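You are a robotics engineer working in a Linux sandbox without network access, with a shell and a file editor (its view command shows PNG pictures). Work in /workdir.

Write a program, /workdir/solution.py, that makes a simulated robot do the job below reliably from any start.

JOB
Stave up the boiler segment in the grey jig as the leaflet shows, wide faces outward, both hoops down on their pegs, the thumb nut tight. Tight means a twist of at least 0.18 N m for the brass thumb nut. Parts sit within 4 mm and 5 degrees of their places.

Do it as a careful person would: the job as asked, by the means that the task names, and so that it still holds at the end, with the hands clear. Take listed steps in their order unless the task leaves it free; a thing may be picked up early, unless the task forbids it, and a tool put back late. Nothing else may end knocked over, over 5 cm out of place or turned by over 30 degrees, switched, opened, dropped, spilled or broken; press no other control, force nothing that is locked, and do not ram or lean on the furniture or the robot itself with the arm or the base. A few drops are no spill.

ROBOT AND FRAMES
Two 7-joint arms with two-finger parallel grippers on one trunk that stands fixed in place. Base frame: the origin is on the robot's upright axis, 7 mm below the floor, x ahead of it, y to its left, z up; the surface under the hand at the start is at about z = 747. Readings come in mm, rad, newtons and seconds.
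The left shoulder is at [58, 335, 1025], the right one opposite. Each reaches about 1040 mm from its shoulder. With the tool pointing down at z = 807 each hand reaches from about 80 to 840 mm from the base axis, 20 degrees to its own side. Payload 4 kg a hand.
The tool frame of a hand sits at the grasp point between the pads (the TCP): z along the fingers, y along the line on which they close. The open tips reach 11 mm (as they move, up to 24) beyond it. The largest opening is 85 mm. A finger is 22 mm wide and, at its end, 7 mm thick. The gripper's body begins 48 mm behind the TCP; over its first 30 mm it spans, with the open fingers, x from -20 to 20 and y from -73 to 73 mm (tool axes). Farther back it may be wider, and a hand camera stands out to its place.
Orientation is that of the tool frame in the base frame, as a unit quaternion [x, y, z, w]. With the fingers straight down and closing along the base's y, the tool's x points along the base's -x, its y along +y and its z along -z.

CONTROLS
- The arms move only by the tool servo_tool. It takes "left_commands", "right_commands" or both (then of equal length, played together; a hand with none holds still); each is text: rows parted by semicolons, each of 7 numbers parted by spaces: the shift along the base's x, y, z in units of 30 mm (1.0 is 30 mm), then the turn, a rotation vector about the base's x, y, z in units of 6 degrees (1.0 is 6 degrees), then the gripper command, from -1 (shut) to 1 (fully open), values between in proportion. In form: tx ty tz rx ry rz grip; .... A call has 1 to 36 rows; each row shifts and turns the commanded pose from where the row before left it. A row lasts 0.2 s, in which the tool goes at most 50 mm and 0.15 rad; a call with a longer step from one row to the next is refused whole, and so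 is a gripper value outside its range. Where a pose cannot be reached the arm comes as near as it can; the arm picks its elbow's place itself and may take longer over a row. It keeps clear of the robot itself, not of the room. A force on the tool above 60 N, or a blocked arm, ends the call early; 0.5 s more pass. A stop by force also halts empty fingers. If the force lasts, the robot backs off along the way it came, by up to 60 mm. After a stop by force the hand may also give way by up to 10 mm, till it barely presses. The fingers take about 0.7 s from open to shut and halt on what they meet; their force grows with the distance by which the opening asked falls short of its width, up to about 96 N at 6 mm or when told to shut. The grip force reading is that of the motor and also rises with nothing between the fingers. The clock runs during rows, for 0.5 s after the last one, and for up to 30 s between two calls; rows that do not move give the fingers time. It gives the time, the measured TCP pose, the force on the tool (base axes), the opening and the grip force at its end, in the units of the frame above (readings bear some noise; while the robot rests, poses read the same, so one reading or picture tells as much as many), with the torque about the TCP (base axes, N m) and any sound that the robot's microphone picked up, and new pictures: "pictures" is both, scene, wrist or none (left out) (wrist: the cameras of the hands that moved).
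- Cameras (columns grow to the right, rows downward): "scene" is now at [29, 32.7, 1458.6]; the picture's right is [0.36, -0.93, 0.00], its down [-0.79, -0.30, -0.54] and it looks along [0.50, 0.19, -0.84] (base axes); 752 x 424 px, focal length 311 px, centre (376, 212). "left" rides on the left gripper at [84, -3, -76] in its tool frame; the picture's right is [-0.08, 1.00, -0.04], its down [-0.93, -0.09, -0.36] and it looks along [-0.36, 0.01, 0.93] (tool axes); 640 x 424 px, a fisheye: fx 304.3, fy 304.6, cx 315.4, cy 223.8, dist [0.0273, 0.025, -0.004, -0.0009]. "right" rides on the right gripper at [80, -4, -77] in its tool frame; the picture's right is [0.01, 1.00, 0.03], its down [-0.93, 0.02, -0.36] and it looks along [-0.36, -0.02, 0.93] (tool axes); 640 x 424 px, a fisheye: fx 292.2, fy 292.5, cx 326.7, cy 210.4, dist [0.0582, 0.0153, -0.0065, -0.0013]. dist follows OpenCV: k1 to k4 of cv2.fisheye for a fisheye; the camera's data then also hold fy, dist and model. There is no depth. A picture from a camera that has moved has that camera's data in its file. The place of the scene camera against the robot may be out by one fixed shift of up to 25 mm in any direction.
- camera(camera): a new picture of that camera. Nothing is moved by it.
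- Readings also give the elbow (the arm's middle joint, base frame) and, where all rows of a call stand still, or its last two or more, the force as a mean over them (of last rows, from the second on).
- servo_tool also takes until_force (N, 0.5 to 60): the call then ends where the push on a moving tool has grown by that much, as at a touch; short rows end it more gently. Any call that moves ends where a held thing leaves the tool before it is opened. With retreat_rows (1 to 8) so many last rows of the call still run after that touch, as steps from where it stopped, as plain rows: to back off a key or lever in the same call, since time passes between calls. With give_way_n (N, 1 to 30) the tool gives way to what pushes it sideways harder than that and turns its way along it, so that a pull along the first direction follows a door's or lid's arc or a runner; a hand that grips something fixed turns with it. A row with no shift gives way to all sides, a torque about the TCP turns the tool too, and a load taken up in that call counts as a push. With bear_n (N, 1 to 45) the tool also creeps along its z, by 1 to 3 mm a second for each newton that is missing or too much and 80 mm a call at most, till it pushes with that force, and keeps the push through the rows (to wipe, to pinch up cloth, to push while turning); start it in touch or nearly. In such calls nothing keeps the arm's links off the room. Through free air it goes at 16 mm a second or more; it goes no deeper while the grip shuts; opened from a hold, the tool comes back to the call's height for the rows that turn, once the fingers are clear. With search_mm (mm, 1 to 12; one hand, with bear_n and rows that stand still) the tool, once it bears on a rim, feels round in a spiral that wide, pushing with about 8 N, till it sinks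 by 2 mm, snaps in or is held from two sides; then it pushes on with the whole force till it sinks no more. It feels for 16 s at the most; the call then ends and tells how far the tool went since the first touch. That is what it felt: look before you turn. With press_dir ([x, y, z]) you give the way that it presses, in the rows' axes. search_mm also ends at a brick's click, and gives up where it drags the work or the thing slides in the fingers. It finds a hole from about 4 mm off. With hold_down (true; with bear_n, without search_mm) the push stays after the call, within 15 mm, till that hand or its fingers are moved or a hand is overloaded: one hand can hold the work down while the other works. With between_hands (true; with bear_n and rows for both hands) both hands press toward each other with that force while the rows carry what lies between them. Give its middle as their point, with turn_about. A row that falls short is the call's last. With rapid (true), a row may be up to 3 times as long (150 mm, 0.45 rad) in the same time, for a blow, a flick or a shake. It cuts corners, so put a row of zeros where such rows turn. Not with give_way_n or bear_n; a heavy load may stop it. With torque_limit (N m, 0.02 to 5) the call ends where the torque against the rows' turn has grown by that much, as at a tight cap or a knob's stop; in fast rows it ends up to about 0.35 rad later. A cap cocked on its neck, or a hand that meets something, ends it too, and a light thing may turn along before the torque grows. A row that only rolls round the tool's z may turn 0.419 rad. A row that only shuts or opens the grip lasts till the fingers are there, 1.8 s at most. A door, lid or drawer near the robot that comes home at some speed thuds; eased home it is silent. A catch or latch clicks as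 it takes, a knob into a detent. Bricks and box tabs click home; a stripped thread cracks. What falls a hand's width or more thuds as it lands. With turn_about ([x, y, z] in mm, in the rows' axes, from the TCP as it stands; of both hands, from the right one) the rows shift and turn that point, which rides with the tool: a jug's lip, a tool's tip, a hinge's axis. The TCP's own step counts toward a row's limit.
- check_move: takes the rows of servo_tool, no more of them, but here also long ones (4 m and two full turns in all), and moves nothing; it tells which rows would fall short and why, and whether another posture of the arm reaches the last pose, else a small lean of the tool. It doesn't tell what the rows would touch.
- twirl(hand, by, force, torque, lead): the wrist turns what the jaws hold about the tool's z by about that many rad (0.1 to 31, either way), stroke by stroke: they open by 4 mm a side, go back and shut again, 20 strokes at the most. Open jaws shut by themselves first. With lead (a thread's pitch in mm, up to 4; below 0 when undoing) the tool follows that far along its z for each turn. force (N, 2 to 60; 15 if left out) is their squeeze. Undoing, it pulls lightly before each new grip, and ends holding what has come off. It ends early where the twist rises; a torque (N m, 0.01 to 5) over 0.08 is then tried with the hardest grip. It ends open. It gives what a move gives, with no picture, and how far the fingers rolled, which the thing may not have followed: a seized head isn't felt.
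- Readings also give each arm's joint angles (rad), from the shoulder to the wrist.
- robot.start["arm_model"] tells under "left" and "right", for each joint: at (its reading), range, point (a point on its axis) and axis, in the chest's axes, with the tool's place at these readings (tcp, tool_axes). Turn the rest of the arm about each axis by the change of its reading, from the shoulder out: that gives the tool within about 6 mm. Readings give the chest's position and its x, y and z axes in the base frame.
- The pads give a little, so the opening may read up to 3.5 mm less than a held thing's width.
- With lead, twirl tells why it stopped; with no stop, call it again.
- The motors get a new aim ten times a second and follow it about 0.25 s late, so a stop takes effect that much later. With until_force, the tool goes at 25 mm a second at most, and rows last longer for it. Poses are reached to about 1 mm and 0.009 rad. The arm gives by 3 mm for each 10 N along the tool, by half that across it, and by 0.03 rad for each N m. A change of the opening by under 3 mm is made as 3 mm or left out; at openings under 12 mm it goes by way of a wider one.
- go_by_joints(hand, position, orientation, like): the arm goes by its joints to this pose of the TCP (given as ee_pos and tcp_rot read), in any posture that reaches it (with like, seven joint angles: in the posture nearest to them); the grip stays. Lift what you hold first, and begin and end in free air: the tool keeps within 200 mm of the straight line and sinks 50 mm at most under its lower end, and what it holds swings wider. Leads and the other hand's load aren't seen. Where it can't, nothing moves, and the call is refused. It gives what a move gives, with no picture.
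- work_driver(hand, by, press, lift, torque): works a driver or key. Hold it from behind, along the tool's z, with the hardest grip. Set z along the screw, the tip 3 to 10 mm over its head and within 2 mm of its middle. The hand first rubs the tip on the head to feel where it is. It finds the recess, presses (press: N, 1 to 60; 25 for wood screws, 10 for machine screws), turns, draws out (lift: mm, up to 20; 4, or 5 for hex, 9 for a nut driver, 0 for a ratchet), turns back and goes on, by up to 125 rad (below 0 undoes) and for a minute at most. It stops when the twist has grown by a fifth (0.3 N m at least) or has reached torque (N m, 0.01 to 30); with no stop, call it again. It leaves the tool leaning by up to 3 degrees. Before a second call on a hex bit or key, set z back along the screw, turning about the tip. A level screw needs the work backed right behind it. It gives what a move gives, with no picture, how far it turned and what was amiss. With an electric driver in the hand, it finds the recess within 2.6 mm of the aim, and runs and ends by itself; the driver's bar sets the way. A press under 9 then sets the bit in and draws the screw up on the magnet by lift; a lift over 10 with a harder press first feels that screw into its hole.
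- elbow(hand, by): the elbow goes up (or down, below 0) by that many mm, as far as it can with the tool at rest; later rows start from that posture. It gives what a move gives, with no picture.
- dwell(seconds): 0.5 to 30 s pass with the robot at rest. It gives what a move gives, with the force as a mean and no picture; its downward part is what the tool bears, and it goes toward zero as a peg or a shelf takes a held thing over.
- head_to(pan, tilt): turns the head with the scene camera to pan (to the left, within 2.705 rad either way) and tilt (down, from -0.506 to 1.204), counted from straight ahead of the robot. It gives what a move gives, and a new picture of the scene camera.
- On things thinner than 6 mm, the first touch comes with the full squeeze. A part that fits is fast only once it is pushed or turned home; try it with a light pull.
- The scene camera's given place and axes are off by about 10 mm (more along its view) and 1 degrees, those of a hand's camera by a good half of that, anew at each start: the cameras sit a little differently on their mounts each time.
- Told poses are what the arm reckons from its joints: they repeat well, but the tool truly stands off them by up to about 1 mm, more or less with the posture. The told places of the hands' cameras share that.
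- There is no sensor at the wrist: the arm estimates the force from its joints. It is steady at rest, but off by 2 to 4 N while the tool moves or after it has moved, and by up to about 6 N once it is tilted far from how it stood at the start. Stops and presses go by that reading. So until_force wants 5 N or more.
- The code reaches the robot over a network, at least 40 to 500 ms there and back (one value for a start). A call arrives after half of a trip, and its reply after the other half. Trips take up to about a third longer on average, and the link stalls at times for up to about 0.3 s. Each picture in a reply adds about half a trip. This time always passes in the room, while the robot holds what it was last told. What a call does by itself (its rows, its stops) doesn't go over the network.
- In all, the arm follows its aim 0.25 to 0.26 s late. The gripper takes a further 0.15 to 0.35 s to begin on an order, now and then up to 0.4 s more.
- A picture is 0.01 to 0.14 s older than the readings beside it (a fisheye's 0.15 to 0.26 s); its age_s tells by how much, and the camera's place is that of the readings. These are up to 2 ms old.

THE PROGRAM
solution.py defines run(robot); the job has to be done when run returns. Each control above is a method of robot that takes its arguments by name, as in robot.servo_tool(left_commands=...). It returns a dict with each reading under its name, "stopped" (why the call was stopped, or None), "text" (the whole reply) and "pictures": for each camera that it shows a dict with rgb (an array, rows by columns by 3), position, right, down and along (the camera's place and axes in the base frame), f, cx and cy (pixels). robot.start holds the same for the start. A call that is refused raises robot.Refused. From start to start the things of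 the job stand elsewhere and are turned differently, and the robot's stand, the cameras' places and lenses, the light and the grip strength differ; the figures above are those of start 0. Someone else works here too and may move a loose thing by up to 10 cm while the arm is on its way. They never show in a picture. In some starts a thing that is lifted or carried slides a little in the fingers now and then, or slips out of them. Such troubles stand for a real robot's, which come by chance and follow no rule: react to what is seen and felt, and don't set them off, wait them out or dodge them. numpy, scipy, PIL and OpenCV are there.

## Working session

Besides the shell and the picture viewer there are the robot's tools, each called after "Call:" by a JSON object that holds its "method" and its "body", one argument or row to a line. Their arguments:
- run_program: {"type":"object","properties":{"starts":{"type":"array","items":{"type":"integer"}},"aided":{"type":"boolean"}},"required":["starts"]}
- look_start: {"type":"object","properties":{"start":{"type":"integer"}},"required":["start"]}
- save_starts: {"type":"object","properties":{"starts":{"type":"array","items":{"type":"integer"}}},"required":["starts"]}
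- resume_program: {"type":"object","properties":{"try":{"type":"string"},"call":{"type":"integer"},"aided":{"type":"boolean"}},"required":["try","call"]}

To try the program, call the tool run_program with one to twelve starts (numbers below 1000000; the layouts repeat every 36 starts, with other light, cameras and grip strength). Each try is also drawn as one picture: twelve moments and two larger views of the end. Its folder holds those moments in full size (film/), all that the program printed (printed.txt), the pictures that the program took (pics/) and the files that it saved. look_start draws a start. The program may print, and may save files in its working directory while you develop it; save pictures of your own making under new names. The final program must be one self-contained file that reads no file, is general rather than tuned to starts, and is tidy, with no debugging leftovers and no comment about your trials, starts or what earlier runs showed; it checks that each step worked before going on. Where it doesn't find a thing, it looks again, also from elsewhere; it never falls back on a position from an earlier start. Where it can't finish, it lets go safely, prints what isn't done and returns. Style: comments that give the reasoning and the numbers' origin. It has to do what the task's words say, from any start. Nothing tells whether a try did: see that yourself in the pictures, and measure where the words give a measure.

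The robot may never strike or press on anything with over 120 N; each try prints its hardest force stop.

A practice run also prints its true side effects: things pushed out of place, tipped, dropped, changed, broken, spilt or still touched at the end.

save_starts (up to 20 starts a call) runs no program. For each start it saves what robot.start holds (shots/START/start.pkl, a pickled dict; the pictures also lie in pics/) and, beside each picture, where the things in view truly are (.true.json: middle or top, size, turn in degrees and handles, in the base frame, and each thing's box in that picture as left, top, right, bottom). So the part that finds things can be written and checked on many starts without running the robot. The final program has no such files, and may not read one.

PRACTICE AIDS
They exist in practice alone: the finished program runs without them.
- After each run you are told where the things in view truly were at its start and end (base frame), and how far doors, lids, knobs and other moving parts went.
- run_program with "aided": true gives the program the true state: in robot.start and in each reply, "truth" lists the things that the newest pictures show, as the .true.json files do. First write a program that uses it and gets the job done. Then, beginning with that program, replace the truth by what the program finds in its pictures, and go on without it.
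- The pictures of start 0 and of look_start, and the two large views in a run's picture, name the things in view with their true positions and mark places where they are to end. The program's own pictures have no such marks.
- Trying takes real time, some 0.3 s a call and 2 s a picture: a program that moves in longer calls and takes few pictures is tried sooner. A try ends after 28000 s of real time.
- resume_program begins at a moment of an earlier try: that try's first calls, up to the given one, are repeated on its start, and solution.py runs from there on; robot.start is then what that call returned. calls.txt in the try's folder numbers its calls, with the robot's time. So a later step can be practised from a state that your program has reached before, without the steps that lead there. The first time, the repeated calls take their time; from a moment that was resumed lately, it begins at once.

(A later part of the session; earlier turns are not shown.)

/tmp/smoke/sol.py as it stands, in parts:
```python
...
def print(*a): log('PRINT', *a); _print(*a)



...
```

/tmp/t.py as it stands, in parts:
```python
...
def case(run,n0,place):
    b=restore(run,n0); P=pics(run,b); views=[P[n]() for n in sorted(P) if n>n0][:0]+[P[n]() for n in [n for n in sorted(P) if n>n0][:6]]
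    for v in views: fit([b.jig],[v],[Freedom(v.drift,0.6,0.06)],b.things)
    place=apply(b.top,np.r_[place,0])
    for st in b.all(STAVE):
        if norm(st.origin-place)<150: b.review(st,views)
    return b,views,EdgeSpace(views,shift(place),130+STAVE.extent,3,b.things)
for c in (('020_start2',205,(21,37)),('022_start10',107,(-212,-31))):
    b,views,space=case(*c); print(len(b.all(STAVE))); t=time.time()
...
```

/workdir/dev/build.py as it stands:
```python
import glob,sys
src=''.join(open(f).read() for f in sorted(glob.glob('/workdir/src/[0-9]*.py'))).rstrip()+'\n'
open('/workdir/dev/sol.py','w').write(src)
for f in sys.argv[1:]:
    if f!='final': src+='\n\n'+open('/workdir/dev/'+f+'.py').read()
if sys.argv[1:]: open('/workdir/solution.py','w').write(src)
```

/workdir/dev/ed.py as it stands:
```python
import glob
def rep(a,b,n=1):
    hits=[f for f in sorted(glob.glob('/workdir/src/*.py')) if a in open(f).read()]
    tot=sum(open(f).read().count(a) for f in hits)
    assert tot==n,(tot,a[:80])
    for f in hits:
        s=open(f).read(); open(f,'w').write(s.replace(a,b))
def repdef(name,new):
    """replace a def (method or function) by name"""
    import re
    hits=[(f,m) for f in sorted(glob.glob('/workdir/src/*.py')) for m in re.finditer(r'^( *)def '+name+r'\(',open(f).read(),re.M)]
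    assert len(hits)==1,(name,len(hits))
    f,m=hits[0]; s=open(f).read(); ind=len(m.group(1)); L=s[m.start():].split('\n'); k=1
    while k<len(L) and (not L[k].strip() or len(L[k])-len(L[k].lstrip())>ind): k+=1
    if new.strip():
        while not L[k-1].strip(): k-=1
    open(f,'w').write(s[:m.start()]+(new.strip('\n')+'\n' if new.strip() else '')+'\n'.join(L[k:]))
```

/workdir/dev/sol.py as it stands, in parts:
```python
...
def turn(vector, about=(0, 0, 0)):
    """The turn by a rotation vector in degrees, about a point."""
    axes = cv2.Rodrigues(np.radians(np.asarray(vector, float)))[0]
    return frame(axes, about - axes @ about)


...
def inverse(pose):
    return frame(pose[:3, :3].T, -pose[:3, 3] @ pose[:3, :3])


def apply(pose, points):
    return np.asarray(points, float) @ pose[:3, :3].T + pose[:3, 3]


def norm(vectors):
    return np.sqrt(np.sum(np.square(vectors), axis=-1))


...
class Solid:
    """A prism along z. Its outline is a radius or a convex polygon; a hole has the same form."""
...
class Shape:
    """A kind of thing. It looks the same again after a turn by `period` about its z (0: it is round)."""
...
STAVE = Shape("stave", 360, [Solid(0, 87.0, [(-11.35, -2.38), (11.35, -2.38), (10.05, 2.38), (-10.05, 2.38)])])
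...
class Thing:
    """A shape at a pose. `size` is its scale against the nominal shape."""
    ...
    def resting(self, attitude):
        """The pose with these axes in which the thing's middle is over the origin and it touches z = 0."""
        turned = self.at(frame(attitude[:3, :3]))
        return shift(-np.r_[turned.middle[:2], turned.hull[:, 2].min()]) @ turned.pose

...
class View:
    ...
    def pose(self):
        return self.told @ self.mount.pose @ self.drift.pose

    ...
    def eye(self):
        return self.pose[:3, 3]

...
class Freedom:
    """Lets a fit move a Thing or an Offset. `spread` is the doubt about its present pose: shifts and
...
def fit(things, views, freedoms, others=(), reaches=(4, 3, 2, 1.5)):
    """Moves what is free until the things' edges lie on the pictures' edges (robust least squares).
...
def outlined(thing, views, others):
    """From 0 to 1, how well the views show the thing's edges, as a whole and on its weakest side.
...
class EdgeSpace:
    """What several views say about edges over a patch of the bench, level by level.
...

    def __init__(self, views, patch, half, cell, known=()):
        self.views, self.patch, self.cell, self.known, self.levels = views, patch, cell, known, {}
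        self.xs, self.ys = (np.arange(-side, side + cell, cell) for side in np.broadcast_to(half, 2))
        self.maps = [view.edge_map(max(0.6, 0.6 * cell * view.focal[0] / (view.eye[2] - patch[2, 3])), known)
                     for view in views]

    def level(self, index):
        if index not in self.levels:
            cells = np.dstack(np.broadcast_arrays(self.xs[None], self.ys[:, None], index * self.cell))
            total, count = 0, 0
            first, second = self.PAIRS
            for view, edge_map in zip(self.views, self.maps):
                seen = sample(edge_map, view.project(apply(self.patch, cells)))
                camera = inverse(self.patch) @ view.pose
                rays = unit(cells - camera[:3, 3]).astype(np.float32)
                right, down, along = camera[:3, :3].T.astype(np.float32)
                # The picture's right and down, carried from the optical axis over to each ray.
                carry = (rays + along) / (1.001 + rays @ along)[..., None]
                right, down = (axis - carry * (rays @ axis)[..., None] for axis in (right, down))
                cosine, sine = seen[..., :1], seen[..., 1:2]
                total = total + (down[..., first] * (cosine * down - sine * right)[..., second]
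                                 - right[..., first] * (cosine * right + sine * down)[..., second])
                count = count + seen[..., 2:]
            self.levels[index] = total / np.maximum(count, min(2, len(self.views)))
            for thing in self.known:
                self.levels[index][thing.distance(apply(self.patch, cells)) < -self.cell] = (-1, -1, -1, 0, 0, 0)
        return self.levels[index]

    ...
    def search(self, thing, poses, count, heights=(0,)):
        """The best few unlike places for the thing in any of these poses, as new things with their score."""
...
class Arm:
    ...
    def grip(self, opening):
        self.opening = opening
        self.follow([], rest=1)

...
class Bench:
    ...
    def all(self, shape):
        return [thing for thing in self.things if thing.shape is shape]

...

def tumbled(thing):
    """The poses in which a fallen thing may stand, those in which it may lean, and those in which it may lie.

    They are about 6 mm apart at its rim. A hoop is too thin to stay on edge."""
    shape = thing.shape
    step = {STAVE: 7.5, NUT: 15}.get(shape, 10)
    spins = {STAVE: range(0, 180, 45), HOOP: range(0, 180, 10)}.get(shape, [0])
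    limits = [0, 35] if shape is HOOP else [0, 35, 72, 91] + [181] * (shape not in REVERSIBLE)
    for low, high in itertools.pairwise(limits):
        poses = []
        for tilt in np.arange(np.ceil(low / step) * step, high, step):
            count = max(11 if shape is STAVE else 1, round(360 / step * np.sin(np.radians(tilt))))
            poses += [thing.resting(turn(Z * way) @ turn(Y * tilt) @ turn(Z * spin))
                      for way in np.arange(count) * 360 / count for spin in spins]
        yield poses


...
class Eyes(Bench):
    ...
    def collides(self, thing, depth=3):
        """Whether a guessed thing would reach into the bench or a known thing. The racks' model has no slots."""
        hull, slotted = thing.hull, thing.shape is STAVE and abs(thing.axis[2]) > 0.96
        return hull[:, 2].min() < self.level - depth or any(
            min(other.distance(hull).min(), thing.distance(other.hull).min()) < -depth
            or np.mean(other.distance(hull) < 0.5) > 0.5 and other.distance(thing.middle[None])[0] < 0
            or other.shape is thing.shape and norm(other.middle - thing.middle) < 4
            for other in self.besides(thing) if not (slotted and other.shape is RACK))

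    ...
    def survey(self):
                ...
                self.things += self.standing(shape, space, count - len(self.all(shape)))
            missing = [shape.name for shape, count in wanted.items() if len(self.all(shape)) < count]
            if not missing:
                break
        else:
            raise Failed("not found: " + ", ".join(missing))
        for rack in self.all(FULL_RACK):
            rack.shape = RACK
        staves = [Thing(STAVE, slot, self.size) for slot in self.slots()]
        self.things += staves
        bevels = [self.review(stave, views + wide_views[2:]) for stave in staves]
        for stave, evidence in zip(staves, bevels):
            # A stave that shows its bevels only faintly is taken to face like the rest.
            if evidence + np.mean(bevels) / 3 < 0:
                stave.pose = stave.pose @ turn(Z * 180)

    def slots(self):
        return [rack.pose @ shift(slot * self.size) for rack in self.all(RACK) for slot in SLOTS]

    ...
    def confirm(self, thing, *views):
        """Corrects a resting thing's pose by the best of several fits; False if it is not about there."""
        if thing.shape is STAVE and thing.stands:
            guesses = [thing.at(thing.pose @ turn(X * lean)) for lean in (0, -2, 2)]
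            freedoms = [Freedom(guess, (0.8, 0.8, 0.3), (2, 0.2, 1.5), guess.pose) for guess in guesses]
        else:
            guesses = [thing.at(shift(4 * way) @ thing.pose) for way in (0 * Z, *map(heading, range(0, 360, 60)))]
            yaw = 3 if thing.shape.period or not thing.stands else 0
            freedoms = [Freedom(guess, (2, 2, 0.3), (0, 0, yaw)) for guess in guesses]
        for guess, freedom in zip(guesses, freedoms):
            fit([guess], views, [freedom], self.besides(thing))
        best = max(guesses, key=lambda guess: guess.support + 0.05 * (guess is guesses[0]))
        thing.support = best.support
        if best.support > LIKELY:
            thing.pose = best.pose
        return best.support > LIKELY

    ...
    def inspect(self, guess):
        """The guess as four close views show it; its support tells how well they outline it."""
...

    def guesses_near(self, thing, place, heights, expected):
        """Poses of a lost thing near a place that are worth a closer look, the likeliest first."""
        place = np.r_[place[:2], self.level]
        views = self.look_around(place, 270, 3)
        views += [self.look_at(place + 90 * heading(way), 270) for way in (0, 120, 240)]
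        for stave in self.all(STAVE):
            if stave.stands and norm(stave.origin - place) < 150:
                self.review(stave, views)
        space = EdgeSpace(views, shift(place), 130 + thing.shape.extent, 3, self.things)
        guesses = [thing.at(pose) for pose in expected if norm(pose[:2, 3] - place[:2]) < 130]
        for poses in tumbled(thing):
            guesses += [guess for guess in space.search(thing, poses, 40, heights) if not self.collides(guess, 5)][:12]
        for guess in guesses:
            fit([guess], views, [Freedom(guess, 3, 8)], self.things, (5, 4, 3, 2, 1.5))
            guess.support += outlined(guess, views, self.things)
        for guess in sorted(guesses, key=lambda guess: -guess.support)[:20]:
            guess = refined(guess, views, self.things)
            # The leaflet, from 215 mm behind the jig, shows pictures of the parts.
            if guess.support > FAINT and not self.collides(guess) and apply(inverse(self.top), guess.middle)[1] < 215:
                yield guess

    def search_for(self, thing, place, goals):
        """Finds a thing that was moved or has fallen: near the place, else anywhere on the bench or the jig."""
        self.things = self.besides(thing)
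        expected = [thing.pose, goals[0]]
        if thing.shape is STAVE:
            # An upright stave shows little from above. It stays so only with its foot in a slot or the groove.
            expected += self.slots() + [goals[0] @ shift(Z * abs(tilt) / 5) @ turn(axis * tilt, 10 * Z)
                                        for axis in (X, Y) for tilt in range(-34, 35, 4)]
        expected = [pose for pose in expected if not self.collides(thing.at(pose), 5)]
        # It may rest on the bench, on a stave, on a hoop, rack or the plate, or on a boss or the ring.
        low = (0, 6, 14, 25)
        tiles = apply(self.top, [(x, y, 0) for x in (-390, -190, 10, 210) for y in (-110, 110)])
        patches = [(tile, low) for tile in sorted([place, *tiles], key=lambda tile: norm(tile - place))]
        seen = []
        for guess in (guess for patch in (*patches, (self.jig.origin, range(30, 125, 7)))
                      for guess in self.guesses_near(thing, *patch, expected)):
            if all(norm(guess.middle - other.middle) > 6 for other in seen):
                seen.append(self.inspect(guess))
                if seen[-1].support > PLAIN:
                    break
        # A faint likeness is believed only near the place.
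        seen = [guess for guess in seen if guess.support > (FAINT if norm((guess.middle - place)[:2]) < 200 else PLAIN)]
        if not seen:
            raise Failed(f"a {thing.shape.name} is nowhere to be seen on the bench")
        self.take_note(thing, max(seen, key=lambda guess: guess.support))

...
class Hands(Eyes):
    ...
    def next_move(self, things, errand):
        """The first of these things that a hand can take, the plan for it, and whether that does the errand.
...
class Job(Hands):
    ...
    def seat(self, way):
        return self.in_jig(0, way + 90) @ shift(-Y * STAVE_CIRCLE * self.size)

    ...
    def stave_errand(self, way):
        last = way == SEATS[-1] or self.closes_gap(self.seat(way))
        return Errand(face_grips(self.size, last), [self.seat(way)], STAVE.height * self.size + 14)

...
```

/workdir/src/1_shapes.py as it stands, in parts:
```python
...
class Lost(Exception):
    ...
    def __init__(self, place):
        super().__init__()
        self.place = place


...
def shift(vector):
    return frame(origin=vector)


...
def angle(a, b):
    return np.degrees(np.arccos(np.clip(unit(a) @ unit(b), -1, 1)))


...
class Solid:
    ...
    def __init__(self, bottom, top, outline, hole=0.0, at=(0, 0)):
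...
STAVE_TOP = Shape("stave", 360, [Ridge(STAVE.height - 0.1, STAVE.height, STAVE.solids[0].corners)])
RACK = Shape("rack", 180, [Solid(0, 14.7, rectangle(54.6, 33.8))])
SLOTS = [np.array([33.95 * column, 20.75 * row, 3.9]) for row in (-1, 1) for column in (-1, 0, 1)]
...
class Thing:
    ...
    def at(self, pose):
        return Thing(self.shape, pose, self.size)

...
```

```bash
cd /workdir/dev && sed -n '/^class Solid/,/^class Ridge/p' ../src/1_shapes.py | sed -n 1,62p; python3 - <<'EOF'
s=open('/tmp/t.py').read()
s=s[:s.index("for c in (")]+'''
import sol,inspect
src=inspect.getsource(EdgeSpace)
for mc in (2,4):
  exec(src.replace('min(2, len(self.views))',str(mc)))
  for c,true in ((('020_start2',205,(21,37)),(46,18,99)),(('022_start10',107,(-212,-31)),(-194,-60,96))):
    b,views,space=case(*c)
    for L in (0.1,14):
        top=Thing(Shape("stave",360,[Solid(STAVE.height-L,STAVE.height,STAVE.solids[0].corners)]),np.eye(4),b.size)
        tops=space.search(top,[top.resting(turn(Z*y)@turn(Y*a)) for y in range(0,180,15) for a in (-25,0,25)],30,range(57,118,3))
        print(mc,L,np.array([q.support for q in tops[:8]]),[(i,round(float(q.support),2)) for i,q in enumerate(tops) if norm(apply(inverse(b.top),q.middle)-true)<14])
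'''
open('/tmp/t2.py','w').write(s)
EOF
python3 - < /tmp/t2.py
```

```text
class Solid:
    """A prism along z. Its outline is a radius or a convex polygon; a hole has the same form."""

    def __init__(self, bottom, top, outline, hole=0.0, at=(0, 0)):
        self.bottom, self.top, self.hole, self.at = bottom, top, hole, np.array(at, float)
        self.radius = outline if np.isscalar(outline) else None
        self.corners = polygon(24, outline * np.cos(np.pi / 24)) if self.radius else np.array(outline, float)
        self.sides = np.roll(self.corners, -1, 0) - self.corners
        self.normals = unit(np.c_[self.sides[:, 1], -self.sides[:, 0]])
        self.offsets = np.sum(self.normals * self.corners, 1)
        self.middle = np.r_[self.at, (bottom + top) / 2]
        self.extent = np.hypot(norm(self.corners).max(), (top - bottom) / 2)
        self.fixed_edges = np.vstack([self._rims(1.0), self._uprights(self.corners[:4 * (len(self.corners) == 4)])]
                                     + [self._rims(hole / (self.radius or self.offsets[0]))] * bool(hole))

    def _rims(self, factor):
        """Rows of point and tangent along the top and bottom rims; short edges are sampled closer."""
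        if self.radius:
            angles = np.linspace(0, 2 * np.pi, int(10 + self.radius * factor), endpoint=False)
            points = np.c_[np.cos(angles), np.sin(angles)] * self.radius
            tangents = np.c_[-np.sin(angles), np.cos(angles)]
        else:
            counts = np.maximum(1, np.sqrt(norm(self.sides) * factor)).astype(int)
            along = np.concatenate([(np.arange(n) + 1) / (n + 1) for n in counts])[:, None]
            tangents = np.repeat(self.sides, counts, 0)
            points = np.repeat(self.corners, counts, 0) + along * tangents
        level = np.ones(len(points))
        return np.vstack([np.c_[points * factor + self.at, level * z, unit(tangents), level * 0]
                          for z in (self.bottom, self.top)])

    def _uprights(self, feet):
        heights = np.linspace(self.bottom, self.top, int(3 + (self.top - self.bottom) / 7))[1:-1]
        return np.array([[*(foot + self.at), z, *Z] for foot in feet for z in heights]).reshape(-1, 6)

    def edges(self, eye):
        """The sharp edges, and for a round or many-sided solid its outline as seen from the eye."""
        if len(self.corners) == 4:
            return self.fixed_edges
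        eye = eye[:2] - self.at
        rays = self.corners - eye
        spread = np.arctan2(rays[:, 0] * eye[1] - rays[:, 1] * eye[0], -rays @ eye)
        return np.vstack([self.fixed_edges, self._uprights(self.corners[[spread.argmin(), spread.argmax()]])])

    def hides(self, points, eye, skin):
        """Which points' lines of sight pass through the solid, less a skin of this thickness."""
        def span(room, rate):
            ratio = room / np.where(np.abs(rate) < 1e-9, 1e-9, rate)
            return np.where(rate <= -1e-9, ratio, 0).max(1), np.where(rate > -1e-9, ratio, 1).min(1)

        sight = eye - points
        depth, rate = (points[:, :2] - self.at) @ self.normals.T, sight[:, :2] @ self.normals.T
        enter, leave = span(np.c_[self.offsets - depth, self.top - points[:, 2], points[:, 2] - self.bottom] - skin,
                            np.c_[rate, sight[:, 2], -sight[:, 2]])
        hidden = enter < leave
        if self.hole:
            hole_in, hole_out = span(self.hole + skin - depth, rate)
            hidden &= (enter < hole_in) | (leave > hole_out)
        return hidden

    def distance(self, points):
        """How far points lie outside the solid (negative inside)."""
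        flat = points[..., :2] - self.at
2 0.1 [0.47 0.46 0.45 0.44 0.44 0.43 0.43 0.42] []
2 14 [0.4  0.37 0.35 0.34 0.33 0.33 0.32 0.32] []
2 0.1 [0.49 0.44 0.44 0.43 0.41 0.41 0.39 0.39] [(4, 0.41), (10, 0.37)]
2 14 [0.41 0.39 0.37 0.37 0.36 0.35 0.34 0.34] [(18, 0.27), (19, 0.27)]
4 0.1 [0.34 0.32 0.32 0.32 0.31 0.31 0.3  0.3 ] []
4 14 [0.3  0.28 0.24 0.23 0.23 0.23 0.22 0.22] [(23, 0.2)]
4 0.1 [0.41 0.37 0.31 0.29 0.29 0.28 0.27 0.27] [(0, 0.41), (1, 0.37)]
4 14 [0.27 0.27 0.23 0.22 0.21 0.21 0.21 0.2 ] [(0, 0.27), (1, 0.27), (19, 0.19), (20, 0.19)]
```

```bash
cd /workdir/dev && sed -i 's/^    place=apply(b.top,np.r_\[place,0\])/    if len(views)<6: return None\n&/' tops.py && sed -i 's/^    r=case(\*c)/    if c[0]<"02" and c[0]!="019_start14": continue\n&/' /tmp/t2.py && echo '    print("    ",[(apply(inverse(b.top),q.middle).round().tolist(),round(float(q.support),2)) for q in tops[:3]],apply(inverse(b.top),true).round(),[int(v.shows(true)[0]) for v in views])' >> /tmp/t2.py && python3 - < /tmp/t2.py
```

```text
019_start14 0.44 [] 0.74 [] 3
     [([17.0, 23.0, 122.0], 0.74), ([17.0, 23.0, 122.0], 0.73), ([17.0, 23.0, 122.0], 0.48)] [20. 35. 99.] [1, 1, 1, 1, 1, 1]
020_start14 0.3 [(1, 0.27)] 0.58 [(0, 0.58)] 3
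     [([35.0, -18.0, 99.0], 0.58), ([35.0, -18.0, 99.0], 0.57), ([35.0, -18.0, 99.0], 0.57)] [ 35. -18.  99.] [1, 1, 1, 1, 1, 1]
020_start2 0.29 [(0, 0.29)] 0.71 [] 3
     [([43.0, 14.0, 101.0], 0.71), ([43.0, 14.0, 101.0], 0.71), ([-3.0, 170.0, 112.0], 0.37)] [ 47.  21. 100.] [1, 1, 1, 1, 1, 1]
020_start8 0.39 [(0, 0.39)] 0.52 [(0, 0.52)] 3
     [([-177.0, 11.0, 89.0], 0.52), ([-177.0, 11.0, 89.0], 0.52), ([-177.0, 11.0, 89.0], 0.5)] [-177.   11.   89.] [1, 1, 1, 1, 0, 1]
021_start8 0.48 [(0, 0.48)] 0.54 [(0, 0.54)] 3
     [([177.0, -30.0, 89.0], 0.54), ([178.0, -30.0, 89.0], 0.51), ([178.0, -30.0, 89.0], 0.51)] [177. -30.  89.] [1, 1, 1, 1, 1, 1]
022_start10 0.44 [(0, 0.44)] 0.53 [(0, 0.53)] 3
     [([-194.0, -57.0, 98.0], 0.53), ([-194.0, -57.0, 98.0], 0.51), ([-194.0, -57.0, 98.0], 0.51)] [-194.  -60.   96.] [1, 1, 1, 1, 1, 1]
```

```bash
cd /workdir/dev && python3 - <<'EOF'
from ed import *
rep('''        expected = [thing.pose, goals[0]]
        if thing.shape is STAVE:
            # An upright stave shows little from above. It stays so only with its foot in a slot or the groove.
            expected += self.slots() + [goals[0] @ shift(Z * abs(tilt) / 5) @ turn(axis * tilt, 10 * Z)
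                                        for axis in (X, Y) for tilt in range(-34, 35, 4)]
        expected = [pose for pose in expected if not self.collides(thing.at(pose), 5)]
''','''        expected = [pose for pose in (thing.pose, goals[0]) if not self.collides(thing.at(pose), 5)]
''')
repdef('slots','')
rep('''        staves = [Thing(STAVE, slot, self.size) for slot in self.slots()]
''','''        staves = [Thing(STAVE, rack.pose @ shift(slot * self.size), self.size)
                  for rack in self.all(RACK) for slot in SLOTS]
''')
rep('''    def guesses_near(self''','''    def upright_staves(self, views, place):
        """Guesses at staves that stand or lean near a place.

        Little but their tops shows from above, so these are sought, and the rest is fitted piece by piece."""
        def merit(guess):
            return outlined(guess, views, self.things)

        top = Thing(STUBS[0], np.eye(4), self.size)
        poses = [top.resting(turn(Z * yaw) @ turn(Y * tilt)) for yaw in range(0, 180, 12) for tilt in (-20, 0, 20)]
        space = EdgeSpace(views, shift(place + Z * STAVE.height), 120, 2, self.things, quorum=4)
        tops = space.search(top, poses, 20, range(-30, 37, 2))
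        for top in tops:
            fit([top], views, [Freedom(top, 2, 10)], self.things)
        for top in sorted(tops, key=merit)[-5:]:
            guesses = [top.at(turn(25 * way, top.middle) @ top.pose) for way in AROUND]
            for guess, shape in itertools.product(guesses, [*STUBS[1:], STAVE]):
                guess.shape = shape
                fit([guess], views, [Freedom(guess, 2, 15)], self.things, (5, 4, 3))
            yield max(guesses, key=merit)

    def guesses_near(self''')
rep('''        for poses in tumbled(thing):
''','''        if thing.shape is STAVE:
            guesses += self.upright_staves(views, place)
        for poses in tumbled(thing):
''')
rep('''for way in (0 * Z, *map(heading, range(0, 360, 60)))]''','''for way in AROUND]''')
rep('''def tumbled(thing):''','''# No step and six level ones, as starts for a fit.
AROUND = [0 * Z, *map(heading, range(0, 360, 60))]


def tumbled(thing):''')
rep('''    def __init__(self, views, patch, half, cell, known=()):
        self.views, self.patch, self.cell, self.known, self.levels = views, patch, cell, known, {}
''','''    def __init__(self, views, patch, half, cell, known=(), quorum=2):
        self.views, self.patch, self.cell, self.known, self.levels = views, patch, cell, known, {}
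        # A cell that shows in fewer views than this counts for that much less.
        self.quorum = min(quorum, len(views))
''')
rep('''np.maximum(count, min(2, len(self.views)))''','''np.maximum(count, self.quorum)''')
rep('''RACK = Shape("rack", 180, [Solid(0, 14.7''','''# The upper end of a stave, from its top face alone to more than half of it.
STUBS = [Shape("stave", 360, [Solid(STAVE.height - length, STAVE.height, STAVE.solids[0].corners)])
         for length in (0.1, 14, 28, 52)]
RACK = Shape("rack", 180, [Solid(0, 14.7''')
rep('''slotted = thing.hull, thing.shape is STAVE and abs(thing.axis[2]) > 0.96''','''slotted = thing.hull, thing.shape is STAVE and abs(thing.axis[2]) > 0.85''')
EOF
python3 build.py hooks; cat > /tmp/t.py <<'EOF'
from tops import *
for c in (('020_start2',205,(21,37)),('022_start10',107,(-212,-31))):
    b,views,place,true=case(*c)
    it=iter(views); b.look_at=lambda *a,**k: next(it)
    def insp(g):
        print('inspect',g.support,apply(inverse(b.top),g.middle),g.pose[2,:3]); return g
    b.inspect=insp
    thing=Thing(STAVE,b.seat(60),b.size); t=time.time()
    b.search_for(thing,place,[b.seat(60)]); print(time.time()-t)
    r=b.next_move([thing],b.stave_errand(60)); print(r[1] and (r[1].cost,r[1].arm.side,r[1].grip.width,angle(-Z,(thing.pose@r[1].grip.pose)[:3,2])),r[2],time.time()-t)
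EOF
python3 - < /tmp/t.py; grep -n "def stands" -A3 ../src/1_shapes.py
```

```text
inspect 0.7607298100988625 [31.62 25.71 59.33] [ 0.36 -0.1   0.93]
23.609773635864258
(np.float64(1.5596124782095817), 'left', np.float64(4.926359300650096), np.float64(45.33077734984725)) True 23.62475323677063
inspect 0.7074080721943091 [-202.9   -44.09   56.55] [-0.2   0.29  0.94]
23.321346521377563
(np.float64(2.604683014002072), 'left', np.float64(4.856905999865875), np.float64(20.50535852730992)) True 23.331418752670288
259:    def stands(self):
260-        return angle(self.axis, Z) < 7
261-
262-    @property
```

```bash
cd /workdir; ls; ls runs | tail -20; wc -l src/*.py solution.py
```

```text
dev
pics
runs
shots
solution.py
src
start0
017_start4
017_start7
017_start8
018_start2
019_start14
019_start2
019_start20
019_start8
020_start10
020_start14
020_start2
020_start8
021_start10
021_start14
021_start2
021_start8
022_start10
022_start12
022_start14
022_start2
   330 src/1_shapes.py
   309 src/2_vision.py
   180 src/3_arm.py
   263 src/4_bench.py
   227 src/5_find.py
   357 src/6_hand.py
   354 src/7_job.py
    14 src/9_run.py
  2098 solution.py
  4132 total
```

```bash
cd /workdir; cat src/7_job.py
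```

```text
# ----------------------------------------------------------------------------------------------
# The job
# ----------------------------------------------------------------------------------------------

# Where the staves go, as bearings in the jig. The leaflet has the left six first, then the right six.
# In this order each has one neighbour, and the ring is closed at the front, which is easiest to reach.
SEATS = [240, 210, 180, 150, 120, 90, 60, 30, 0, 330, 300, 270]
# A stave's middle when its wide face is against the ring.
STAVE_CIRCLE = 41.2
# The nut has to hold 0.18 N m; half as much again covers the error of the arm's torque reading.
# The stud is an M8, with a pitch of 1.25 mm.
TORQUE, PITCH = 0.27, 1.25


class Job(Hands):
    """The steps of the leaflet."""

    def in_jig(self, height, yaw=0):
        return self.jig.pose @ shift(Z * height * self.size) @ turn(Z * yaw)

    def seat(self, way):
        return self.in_jig(0, way + 90) @ shift(-Y * STAVE_CIRCLE * self.size)

    def loose(self, shape):
        return [thing for thing in self.all(shape) if thing not in self.fitted]

    def sits(self, thing, goals, slack=3, lean=4.5):
        """Whether a thing is at one of the goals, at most `slack` mm above it and turned by at most `lean`.

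        The usual limits are a little under the 4 mm and 5 degrees allowed. A stave is judged by its foot: in
        the groove it may lean by 7 degrees, until the hoops hold it."""
        point, lean = (0 * Z, 8) if thing.shape is STAVE else (thing.shape.middle, lean)
        for goal in goals:
            miss = thing.world(point) - thing.at(goal).world(point)
            twist = norm(turn_between(goal, thing.pose)) if thing.shape.period else angle(thing.axis, Z)
            if norm(miss[:2]) < 3 and miss[2] < slack and twist < lean:
                return True
        return False

    def add(self, shape, errand, put, order=None, **limits):
        """Fits one loose thing of this shape, and returns it.

        `put` takes it on from over its goal, and tells whether it went in. A thing that is lost on the way is
        looked for and taken anew, unless it already `sits` within the limits; so is one that does not go in.
        `order` tells which to try first."""
        under_way = []
        for _ in range(14):
            things = under_way or (order() if order else sorted(self.loose(shape), key=lambda thing: self.plan(thing, errand).cost))
            thing, plan, direct = self.next_move(things, errand)
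            under_way = []
            try:
                if not plan:
                    self.drag(thing)
                elif self.attempt(thing, plan, errand.rise, put if direct else None):
                    break
                elif direct:
                    # What does not go in may be blocked by a stave that was upset.
                    self.check_ring()
                else:
                    under_way = [thing]
            except Lost as loss:
                self.rise_clear(self.active)
                self.search_for(thing, loss.place, errand.goals)
                if self.sits(thing, errand.goals, **limits):
                    break
        else:
            raise Failed(f"a {shape.name} could not be brought to its place")
        self.fitted.append(thing)
        return thing

    def attempt(self, thing, plan, rise, put):
        """Carries out one plan; without `put` the thing is only set down. Returns whether it is fitted."""
        arm = plan.arm
        try:
            self.pick(thing, plan)
            if not put:
                self.set_down(arm, plan.goal)
                return False
            self.travel(arm, shift(rise * Z) @ plan.goal @ plan.grip.pose)
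            for _ in range(2):
                self.measure_load(arm)
                if put(arm, plan.goal, rise):
                    return True
                arm.nudge(Z * (plan.goal[2, 3] + rise - arm.carried[2, 3]), 8, rest=2)
        except Failed as failure:
            print(f"Trying again, since {failure}.")
        if arm.load:
            self.lay_aside(arm)
        return False

    def check_seated(self, arm, thing, goal, felt, **limits):
        """One picture will do for a thing that was felt to go all the way down; else it is looked at closely."""
        if not (felt and self.confirm(thing, self.aligned_view(arm)) and self.sits(thing, [goal])):
            self.look_over(thing)
            if not self.sits(thing, [goal], **limits):
                raise Lost(thing.middle)

    def lower(self, arm, goal, force=10):
        """Lowers the load toward just under the goal until it bears; returns how far it stays above."""
        arm.carry(shift(-3 * Z) @ goal, 4, until_force=force)
        return arm.carried[2, 3] - goal[2, 3]

    def feel_in(self, arm, force, width):
        arm.follow([], rest=3, bear_n=force, search_mm=width, press_dir=[0, 0, -1])

    # The formers and the sleeve ----------------------------------------------------------------

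    def slide_on(self, arm, goal, rise):
        """Lowers a former or the sleeve over the stud and the post, feeling for the way where it catches."""
        thing, mouth = arm.load, (self.in_jig(POST_TOP) - goal)[2, 3]
        arm.carry(shift(Z * (rise - 3)) @ goal, 5)
        arm.carry(shift(Z * (mouth + 3)) @ goal, 5, until_force=8)
        for _ in range(4):
            # Nothing catches in the last 7 mm, so a thing that seems to has slid in the fingers.
            if (short := self.lower(arm, goal)) < 7:
                break
            self.feel_in(arm, 10, 4)
        else:
            return False
        self.release(arm, 12, goal)
        self.check_seated(arm, thing, goal, short < 2.5)
        return True

    def add_to_post(self, shape, height, floor, tilts):
        grips = round_grips(shape.solids[-1].radius * self.size, floor, tilts)
        goals = [self.in_jig(height, yaw) for yaw in range(0, 360, 30)]
        self.add(shape, Errand(grips, goals, (STUD_TOP - height) * self.size + 12), self.slide_on)

    def add_lower_former(self):
        # With the hand upright, the stud would meet the palm before the former is down.
        self.add_to_post(FORMER, 0, DISC_TOP * self.size + 1.7, (30, 36, 42))

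    def add_sleeve(self):
        self.add_to_post(SLEEVE, FORMER.height, SLEEVE.height * self.size - 18, (0, 15, 30, 40))

    def add_upper_former(self):
        self.add_to_post(FORMER, FORMER.height + SLEEVE.height, DISC_TOP * self.size + 1.7, (0, 15, 30, 40))

    # The staves --------------------------------------------------------------------------------

    @property
    def ring(self):
        return [stave for stave in self.all(STAVE) if stave in self.fitted]

    def taken(self, seat):
        return any(norm(stave.origin - seat[:3, 3]) < 8 for stave in self.ring)

    def closes_gap(self, seat):
        """Whether the seat on the side from which a stave comes in is already taken."""
        return self.taken(turn(Z * -30, self.jig.origin) @ seat)

    def stave_errand(self, way):
        last = way == SEATS[-1] or self.closes_gap(self.seat(way))
        return Errand(face_grips(self.size, last), [self.seat(way)], STAVE.height * self.size + 14)

    def put_stave(self, arm, seat, rise):
        """Brings a stave in from outside like a keystone, then feels its foot into the groove.

        The groove between the ring and the lower former is only 0.7 mm wider than the stave. The ring is
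        4 mm higher than the former, so the foot goes down over the former and is drawn out against the ring."""
        stave, aside = arm.load, 0 if self.closes_gap(seat) else -3

        def by(along, inward, up):
            return seat @ shift((along, inward, up))

        ring, disc = RING_TOP * self.size, DISC_TOP * self.size
        arm.carry(by(aside, -5, rise - 4), 8)
        if not arm.carry(by(aside, -5, ring + 7), 5, until_force=9):
            return False
        arm.carry(by(0, 1.3, ring + 5), 3)
        arm.carry(by(0, 1.3, disc + 1.2), 2, until_force=8)
        arm.carry(by(0, -0.3, disc + 0.8), 2)
        # The last one goes down leaning outward, so that the inner pad passes its neighbours.
        home = by(0, -0.3, 0) @ turn(X * (0 if aside else 1.2), Z * disc)
        short = self.lower(arm, home, 14)
        if short > 4:
            self.feel_in(arm, 6, 2)
            short = self.lower(arm, home, 14)
        if short > disc - 1.5:
            return False
        self.release(arm, 8, seat)
        self.check_seated(arm, stave, seat, short < 2.5)
        return True

    def stave_order(self, ways):
        """The loose staves in the order in which to try them for the first of these seats.

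        Staves are shared out over all the open seats, so that no far stave is left for a far seat. A fallen
        one waits until the racks are empty and it is easy to get at, unless it is in the way."""
        def in_the_way(stave):
            return norm((stave.hull - self.jig.origin)[:, :2]).min() < PEG_CIRCLE - 10

        standing = [stave for stave in self.loose(STAVE) if stave.stands]
        if standing:
            errands = [self.stave_errand(way) for way in ways[:len(standing)]]
            costs = [[min(self.plan(stave, errand).cost, 12) for stave in standing] for errand in errands]
            standing = [standing[index] for index in linear_sum_assignment(costs)[1]]
        return sorted(standing + [stave for stave in self.loose(STAVE) if not stave.stands], key=in_the_way, reverse=True)

    def straighten(self, stave, seat):
        """Tips a stave back that leans outward or inward, with the side of the shut fingers."""
        way = seat[:3, 1] * np.sign(seat[:3, 1] @ stave.axis)
        arm, tool = self.pressing_hand([stave.world(Z * (STAVE.height - 9)) + 14 * way], 25, None)
        if not arm:
            return
        self.travel(arm, shift(25 * Z) @ tool, SHUT)
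        stave.pose = seat
        stroke = np.array([shift(-way * far) @ tool for far in np.arange(0, 26, 0.5)])
        gaps = self.clearance(stroke, finger_balls(SHUT), [other for other in self.things if other.shape is not STAVE])
        if arm.go(tool, 5, until_force=9):
            # From a mm off, the stave falls upright by itself.
            arm.go(stroke[np.argmax(gaps < 0.8)], 1.5, rest=2)
            arm.go(tool, 3)
        self.rise_clear(arm)

    def check_ring(self):
        """Looks the ring over, since a stave may have been upset after it was set. True if it is whole and straight."""
        views, leaning = self.look_around(self.jig.world(Z * STAVE.height), 190, 3), []
        for stave in self.ring:
            seat = min(map(self.seat, SEATS), key=lambda seat: norm(seat[:3, 3] - stave.origin))
            top = fitted_top(stave.at(seat), views, self.besides(stave), (-2, 0, 2, 4, 6))
            stave.pose, stave.support = top.pose, top.support
            if top.support < PLAIN:
                self.locate(stave, seat)
            if not self.sits(stave, [seat]):
                self.fitted.remove(stave)
            elif abs(seat[:3, 1] @ (stave.world(Z * STAVE.height) - seat[:3, 3])) > 2:
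                # The mouth of a hoop gathers in no more than these 2 mm.
                leaning.append((stave, seat))
        for stave, seat in sorted(leaning, key=lambda pair: pair[0].axis @ pair[1][:3, 1]):
            self.straighten(stave, seat)
        return not leaning and not self.loose(STAVE)

    def add_staves(self):
        """Fills the open seats and sees to it that all staves stand straight."""
        for _ in range(4):
            while ways := [way for way in SEATS if not self.taken(self.seat(way))]:
                self.add(STAVE, self.stave_errand(ways[0]), self.put_stave, order=lambda: self.stave_order(ways))
            if self.check_ring():
                return
        if self.loose(STAVE):
            raise Failed("the staves do not stay in their seats")

    # The hoops ---------------------------------------------------------------------------------

    def plan_pressing(self, hoop, goal, rise):
        """The arms and their tool poses at the goal: the first holds one lug, the second presses on the other."""
        grips, best = lug_grips(self.size, range(0, 51, 5), (0,)), (np.inf, None)
        for arms, pose in itertools.product(itertools.permutations(self.arms), (goal, goal @ turn(Z * 180))):
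            holds = pose @ [grip.pose for grip in grips]
            costs = self.awkwardness(arms[0], holds, grips[0].opening, rise, hoop, False) + 5 * (1 + holds[:, 2, 2])
            presses = self.pressing_poses(arms[1], hoop.at(pose).world((-PEG_CIRCLE, 0, HOOP.height)), rise, hoop)
            for (cost, hold), (press_cost, press) in itertools.product(zip(costs, holds), presses):
                # The hands have to stay apart, and the wrists on their own sides.
                gaps = norm(apply(hold, BODY_BALLS[:, :3])[:, None] - apply(press, BODY_BALLS[:, :3]))
                wrists = arms[0].outward * (apply(hold, -HAND * Z) - apply(press, -HAND * Z))
                crowding = ramp(np.min(gaps - BODY_BALLS[:, 3:] - BODY_BALLS[:, 3]), 90, 35) + ramp(wrists[1], 260, 120)
                if cost + press_cost + 3 * crowding < best[0]:
                    best = cost + press_cost + 3 * crowding, dict(zip(arms, (hold, press)))
        if not best[1]:
            raise Failed("the hands cannot reach both lugs of a hoop")
        return best[1]

    def press_hoop(self, hoop, goal, force):
        """Takes a hoop down to its pegs with both hands.

        It is a snug fit: pushed by one lug it cocks, and unless a lug is gripped it rolls about the two."""
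        rise = self.in_jig(STAVE.height + 20)[2, 3] - goal[2, 3]
        tools = self.plan_pressing(hoop, goal, rise)
        holder, presser = tools
        for arm in sorted(self.arms, key=lambda arm: arm is not self.active):
            self.move(arm, shift(rise * Z) @ tools[arm], LUG + 16 if arm is holder else SHUT)
        height = (hoop.middle - hoop.at(goal).middle)[2]
        if holder.go(hoop.pose @ inverse(goal) @ tools[holder], 5, until_force=9):
            holder.grip(SHUT)
            holder.go(shift(height * Z) @ tools[holder], 3)
            presser.go(shift(height * Z) @ tools[presser], 5, until_force=force)
            # The arms give by 0.3 mm for each newton.
            self.together(-Z * (height + 0.3 * force), until_force=force)
            height = np.mean([(arm.tool - tools[arm])[2, 3] for arm in self.arms])
            hoop.pose = shift(height * Z) @ goal
            holder.grip(LUG + 12)
        self.together(Z * (rise - height))
        for arm in self.arms:
            self.park(arm)
        self.locate(hoop, goal)

    def put_hoop(self, arm, goal, rise):
        """Sets a hoop over the staves, as far as it goes with a light push."""
        hoop, mouth = arm.load, (self.in_jig(STAVE.height) - goal)[2, 3]
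        arm.carry(shift(Z * (rise - 3)) @ goal, 5)
        arm.carry(shift(Z * (mouth + 3)) @ goal, 5, until_force=7)
        if self.lower(arm, goal, 6) > mouth - 6:
            # It is either snug at the mouth, or has slid in the fingers and rides on the staves' tops.
            self.measure_load(arm)
            miss = (arm.carried - goal)[:3, 3]
            if norm(miss[:2]) > 2 or miss[2] > mouth + 5:
                return False
        self.release(arm, 12, arm.carried)
        self.check_seated(arm, hoop, goal, False, slack=mouth + 5, lean=15)
        return True

    def add_hoop(self, peg, yaw):
        goals, mouth = [self.in_jig(peg, yaw), self.in_jig(peg, yaw + 180)], (STAVE.height - peg) * self.size
        self.add_staves()
        hoop = self.add(HOOP, Errand(lug_grips(self.size), goals, mouth + 18), self.put_hoop, slack=mouth + 5, lean=15)
        for force in (22, 28, 36, 46):
            self.press_hoop(hoop, min(goals, key=lambda goal: norm(turn_between(goal, hoop.pose))), force)
            if self.sits(hoop, goals, slack=2.2, lean=3.5):
                break
        if not self.sits(hoop, goals):
            raise Failed("a hoop does not go down to its pegs")

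    # The nut -----------------------------------------------------------------------------------

    def put_nut(self, arm, goal, rise):
        """Sets the nut on the stud; it sinks by about 7 mm before its thread takes."""
        arm.carry(shift(Z * rise / 4) @ goal, 4)
        arm.carry(shift(-Z * 12) @ goal, 2, until_force=7)
        if arm.carried[2, 3] > goal[2, 3] - 3:
            self.feel_in(arm, 8, 4)
        return arm.carried[2, 3] < goal[2, 3] - 2

    def screw_down(self, nut, errand):
        """Turns the nut with the wrist's roll, whose axis has to be the stud's. True if it came tight."""
        arm, home = self.active, self.in_jig(2 * FORMER.height + SLEEVE.height)
        if arm.load and (norm((arm.tool - home)[:2, 3]) > 2 or angle(arm.tool[:3, 2], -Z) > 2):
            self.release(arm, 12, arm.carried)
        if not arm.load:
            nut.pose = shift(Z * (nut.pose - home)[2, 3]) @ home
            arm = self.reach_round(nut, errand)
        arm.load, nut.pose, self.things = None, home, [*self.besides(nut), nut]
        for _ in range(6):
            reply = self.link.call("twirl", hand=arm.side, by=31, force=20, torque=TORQUE, lead=PITCH)
            if tight := "torque asked" in (reply["stopped"] or ""):
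                break
        arm.aim, arm.opening = arm.tool, arm.width
        self.rise_clear(arm, 45)
        if not self.confirm(nut, self.aligned_view(arm)):
            self.locate(nut, home)
        return tight and self.sits(nut, [home])

    def add_nut(self):
        self.add_staves()
        nut, goals = self.all(NUT)[0], [self.in_jig(STUD_TOP, yaw) for yaw in range(0, 360, 30)]
        errand = Errand(round_grips(NUT.solids[-1].radius * self.size, 4, (0,)), goals, 15)
        for _ in range(3):
            if not self.sits(nut, goals, slack=-2):
                self.add(NUT, errand, self.put_nut, order=lambda: [nut], slack=-2)
            if self.screw_down(nut, errand):
                return
        raise Failed("the nut did not screw down tight")
```

```bash
cd /workdir/dev && python3 build.py hooks && python3 -c "import ast;ast.parse(open('/workdir/solution.py').read())" && cat hooks.py && cat sm
```

```text
# ---- development hooks ----
import time as _time, traceback as _tb, pickle as _pk, sys as _sys
np.set_printoptions(suppress=True, precision=2, linewidth=220)
def log(*a):
    with open('log.txt', 'a') as f: f.write(' '.join(map(str, a)) + '\n')
_KNOWN = ('time_s', 'left_', 'right_', 'chest', 'head pan', 'left joints allow', 'right joints allow')
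_call0 = Link.call; _N = [0]; _META = {}
def _call(self, control, **k):
    _N[0] += 1
    r = _call0(self, control, **k)
    side = k.get('hand') or k.get('camera') or ('left' if 'left_commands' in k else 'right')
    ex = [l.replace('the force on the tool changed by as much as was asked', 'touch').split('; the commanded pose now lies')[0] for l in r['text'].split('\n') if l and not l.startswith(_KNOWN)]
    names = [f.name for f in _tb.extract_stack()[:-1] if f.name not in ('follow', 'go', 'nudge', 'call', 'wrapped', 'move')][-2:]
    q = self.reply
    if side in ('left', 'right'):
        _META[_N[0]] = {key: q[key] for key in q if key.startswith(side)}
        log('#%d' % _N[0], q['time_s'], side[0], control[:5], '/'.join(names), q[side + '_ee_pos'], 'F', q[side + '_contact_force'], 'w', q[side + '_gripper_width'], q[side + '_finger_force'], 'j', np.round(q[side + '_joint angles'], 1).tolist(), *([] if control == 'camera' else ex))
    return r
Link.call = _call
_run0 = run
def run(robot):
    t = _time.process_time()
    try: _run0(robot)
    except Exception: log(_tb.format_exc()); print(_tb.format_exc()[-300:])
    _pk.dump(_META, open('meta.pkl', 'wb')); log('cpu', _time.process_time() - t)
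def _rel(a, b):
    d = inverse(a) @ b
    return np.r_[d[:3, 3], turn_between(np.eye(4), d)].round(1).tolist()
def _wrap(cls, name, after=None, before=None):
    f = getattr(cls, name)
    def wrapped(*a, **k):
        pre = before(*a, **k) if before else None
        r = f(*a, **k)
        if after: after(pre, r, *a, **k)
        return r
    setattr(cls, name, wrapped)
_J = []
def _state(s):
    _STATES[_N[0]] = dict(things=[(t.shape.name, t.pose.copy(), t.size, t in s.fitted) for t in s.things], mounts=[a.mount.pose.copy() for a in s.arms], loads=[(a.load.shape.name, a.held.copy()) if a.load else None for a in s.arms], aims=[(a.aim.copy(), a.opening) for a in s.arms])
    _pk.dump(_STATES, open('states.pkl', 'wb'))
_STATES = {}
_wrap(Eyes, 'survey', lambda p, r, s: (_state(s), log('SURVEY size', round(s.size, 3), s.jig.origin, [(t.shape.name[:4], round(float(t.support), 2), *apply(inverse(s.top), t.origin)[:2].round().tolist()) for t in s.things if t.shape is not STAVE])))
_wrap(Eyes, 'confirm', lambda p, r, s, t, v: log('  confirm', t.shape.name, round(t.support, 2), _rel(p, t.pose)), lambda s, t, v: (_state(s), t.pose.copy())[1])
_wrap(Hands, 'measure_load', lambda p, r, s, a: log('  inhand', a.load.shape.name, round(s.jig.support, 2), round(a.load.support, 2), _rel(p, a.held), '|', _true(s, a.load)), lambda s, a: (_state(s), a.held.copy())[1])
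_wrap(Hands, 'pick', None, lambda s, t, p: log('PICK', t.shape.name, p.arm.side, round(p.cost, 2), 'tilt', round(angle(-Z, (t.pose @ p.grip.pose)[:3, 2])), 'at', apply(inverse(s.top), t.middle).round(), 'to', apply(inverse(s.top), p.goal[:3, 3]).round()))
_wrap(Arm, 'carry', lambda p, r, a, pose, *x, **k: log('     off', _rel(pose, a.carried)))
_wrap(Eyes, 'search_for', lambda p, r, s, t, pl, g: log('FOUND', round(t.support, 2), apply(inverse(s.top), t.middle).round(1), 'axes z', t.pose[2, :3].round(2)), lambda s, t, pl, g: (_state(s), log('LOST', t.shape.name, apply(inverse(s.top), pl).round())))
_wrap(Job, 'plan_pressing', lambda p, r, s, *a: (_state(s), _J.append(r), log('PRESS', [(a.side, round(angle(-Z, t[:3, 2])), apply(inverse(s.top), apply(t, -HAND * Z)).round().tolist()) for a, t in r.items()])))
_wrap(Hands, 'together', lambda p, r, s, v, **k: k and log('PRESS short', [(a.tool - t)[:3, 3].round(1).tolist() for a, t in _J[-1].items()], [a.reading('contact_force').tolist() for a in _J[-1]]))
def _true(s, t):
    T = s.link.reply.get('truth') or []
    T = [x for x in (T['things'] if isinstance(T, dict) else T) if t.shape.name.split()[-1] in x['name'] and norm(t.middle - x['centre']) < 25]
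    if not T: return ''
    x = min(T, key=lambda x: norm(t.middle - x['centre']))
    return 'true %s tilt %s/%.0f' % (tuple((x['centre'] - t.middle).round(1).tolist()), x['tilt'], angle(t.axis, Z))
_wrap(Eyes, 'inspect', lambda p, r, s, g: log('INSPECT', g.shape.name, round(g.support, 2), '>', round(r.support, 2), apply(inverse(s.top), r.middle).round(1), 'z', r.pose[2, :3].round(2), _true(s, r)), lambda s, g: _state(s))
_wrap(Hands, 'drag', None, lambda s, t: (_state(s), log('DRAG', t.shape.name)))
_wrap(Hands, 'lay_aside', None, lambda s, a: (_state(s), log('ASIDE')))
_wrap(Job, 'check_ring', lambda p, r, s: log('RING', [round(float(t.support), 2) for t in s.ring]), lambda s: _state(s))
_wrap(Job, 'straighten', None, lambda s, t, seat: log('STRAIGHTEN', round(bearing(apply(inverse(s.top), seat[:3, 3]))) % 360, apply(inverse(seat), t.world(Z * STAVE.height)).round(1)))
_print = print
def print(*a): log('PRINT', *a); _print(*a)
#!/bin/bash
python3 /workdir/dev/sm.py "$@" | sed -e 's/STOP(#[0-9]* \([a-z_]*\)\/[a-z_]* \(heard: thud \)\?stopped in row [0-9]* ([a-z]* hand): /(\1 \2/g' -e 's/the held thing left[^)]*/SLIP/' | awk '!(/^  I / && /true/ && $5>0.5)' | cut -c1-210
```

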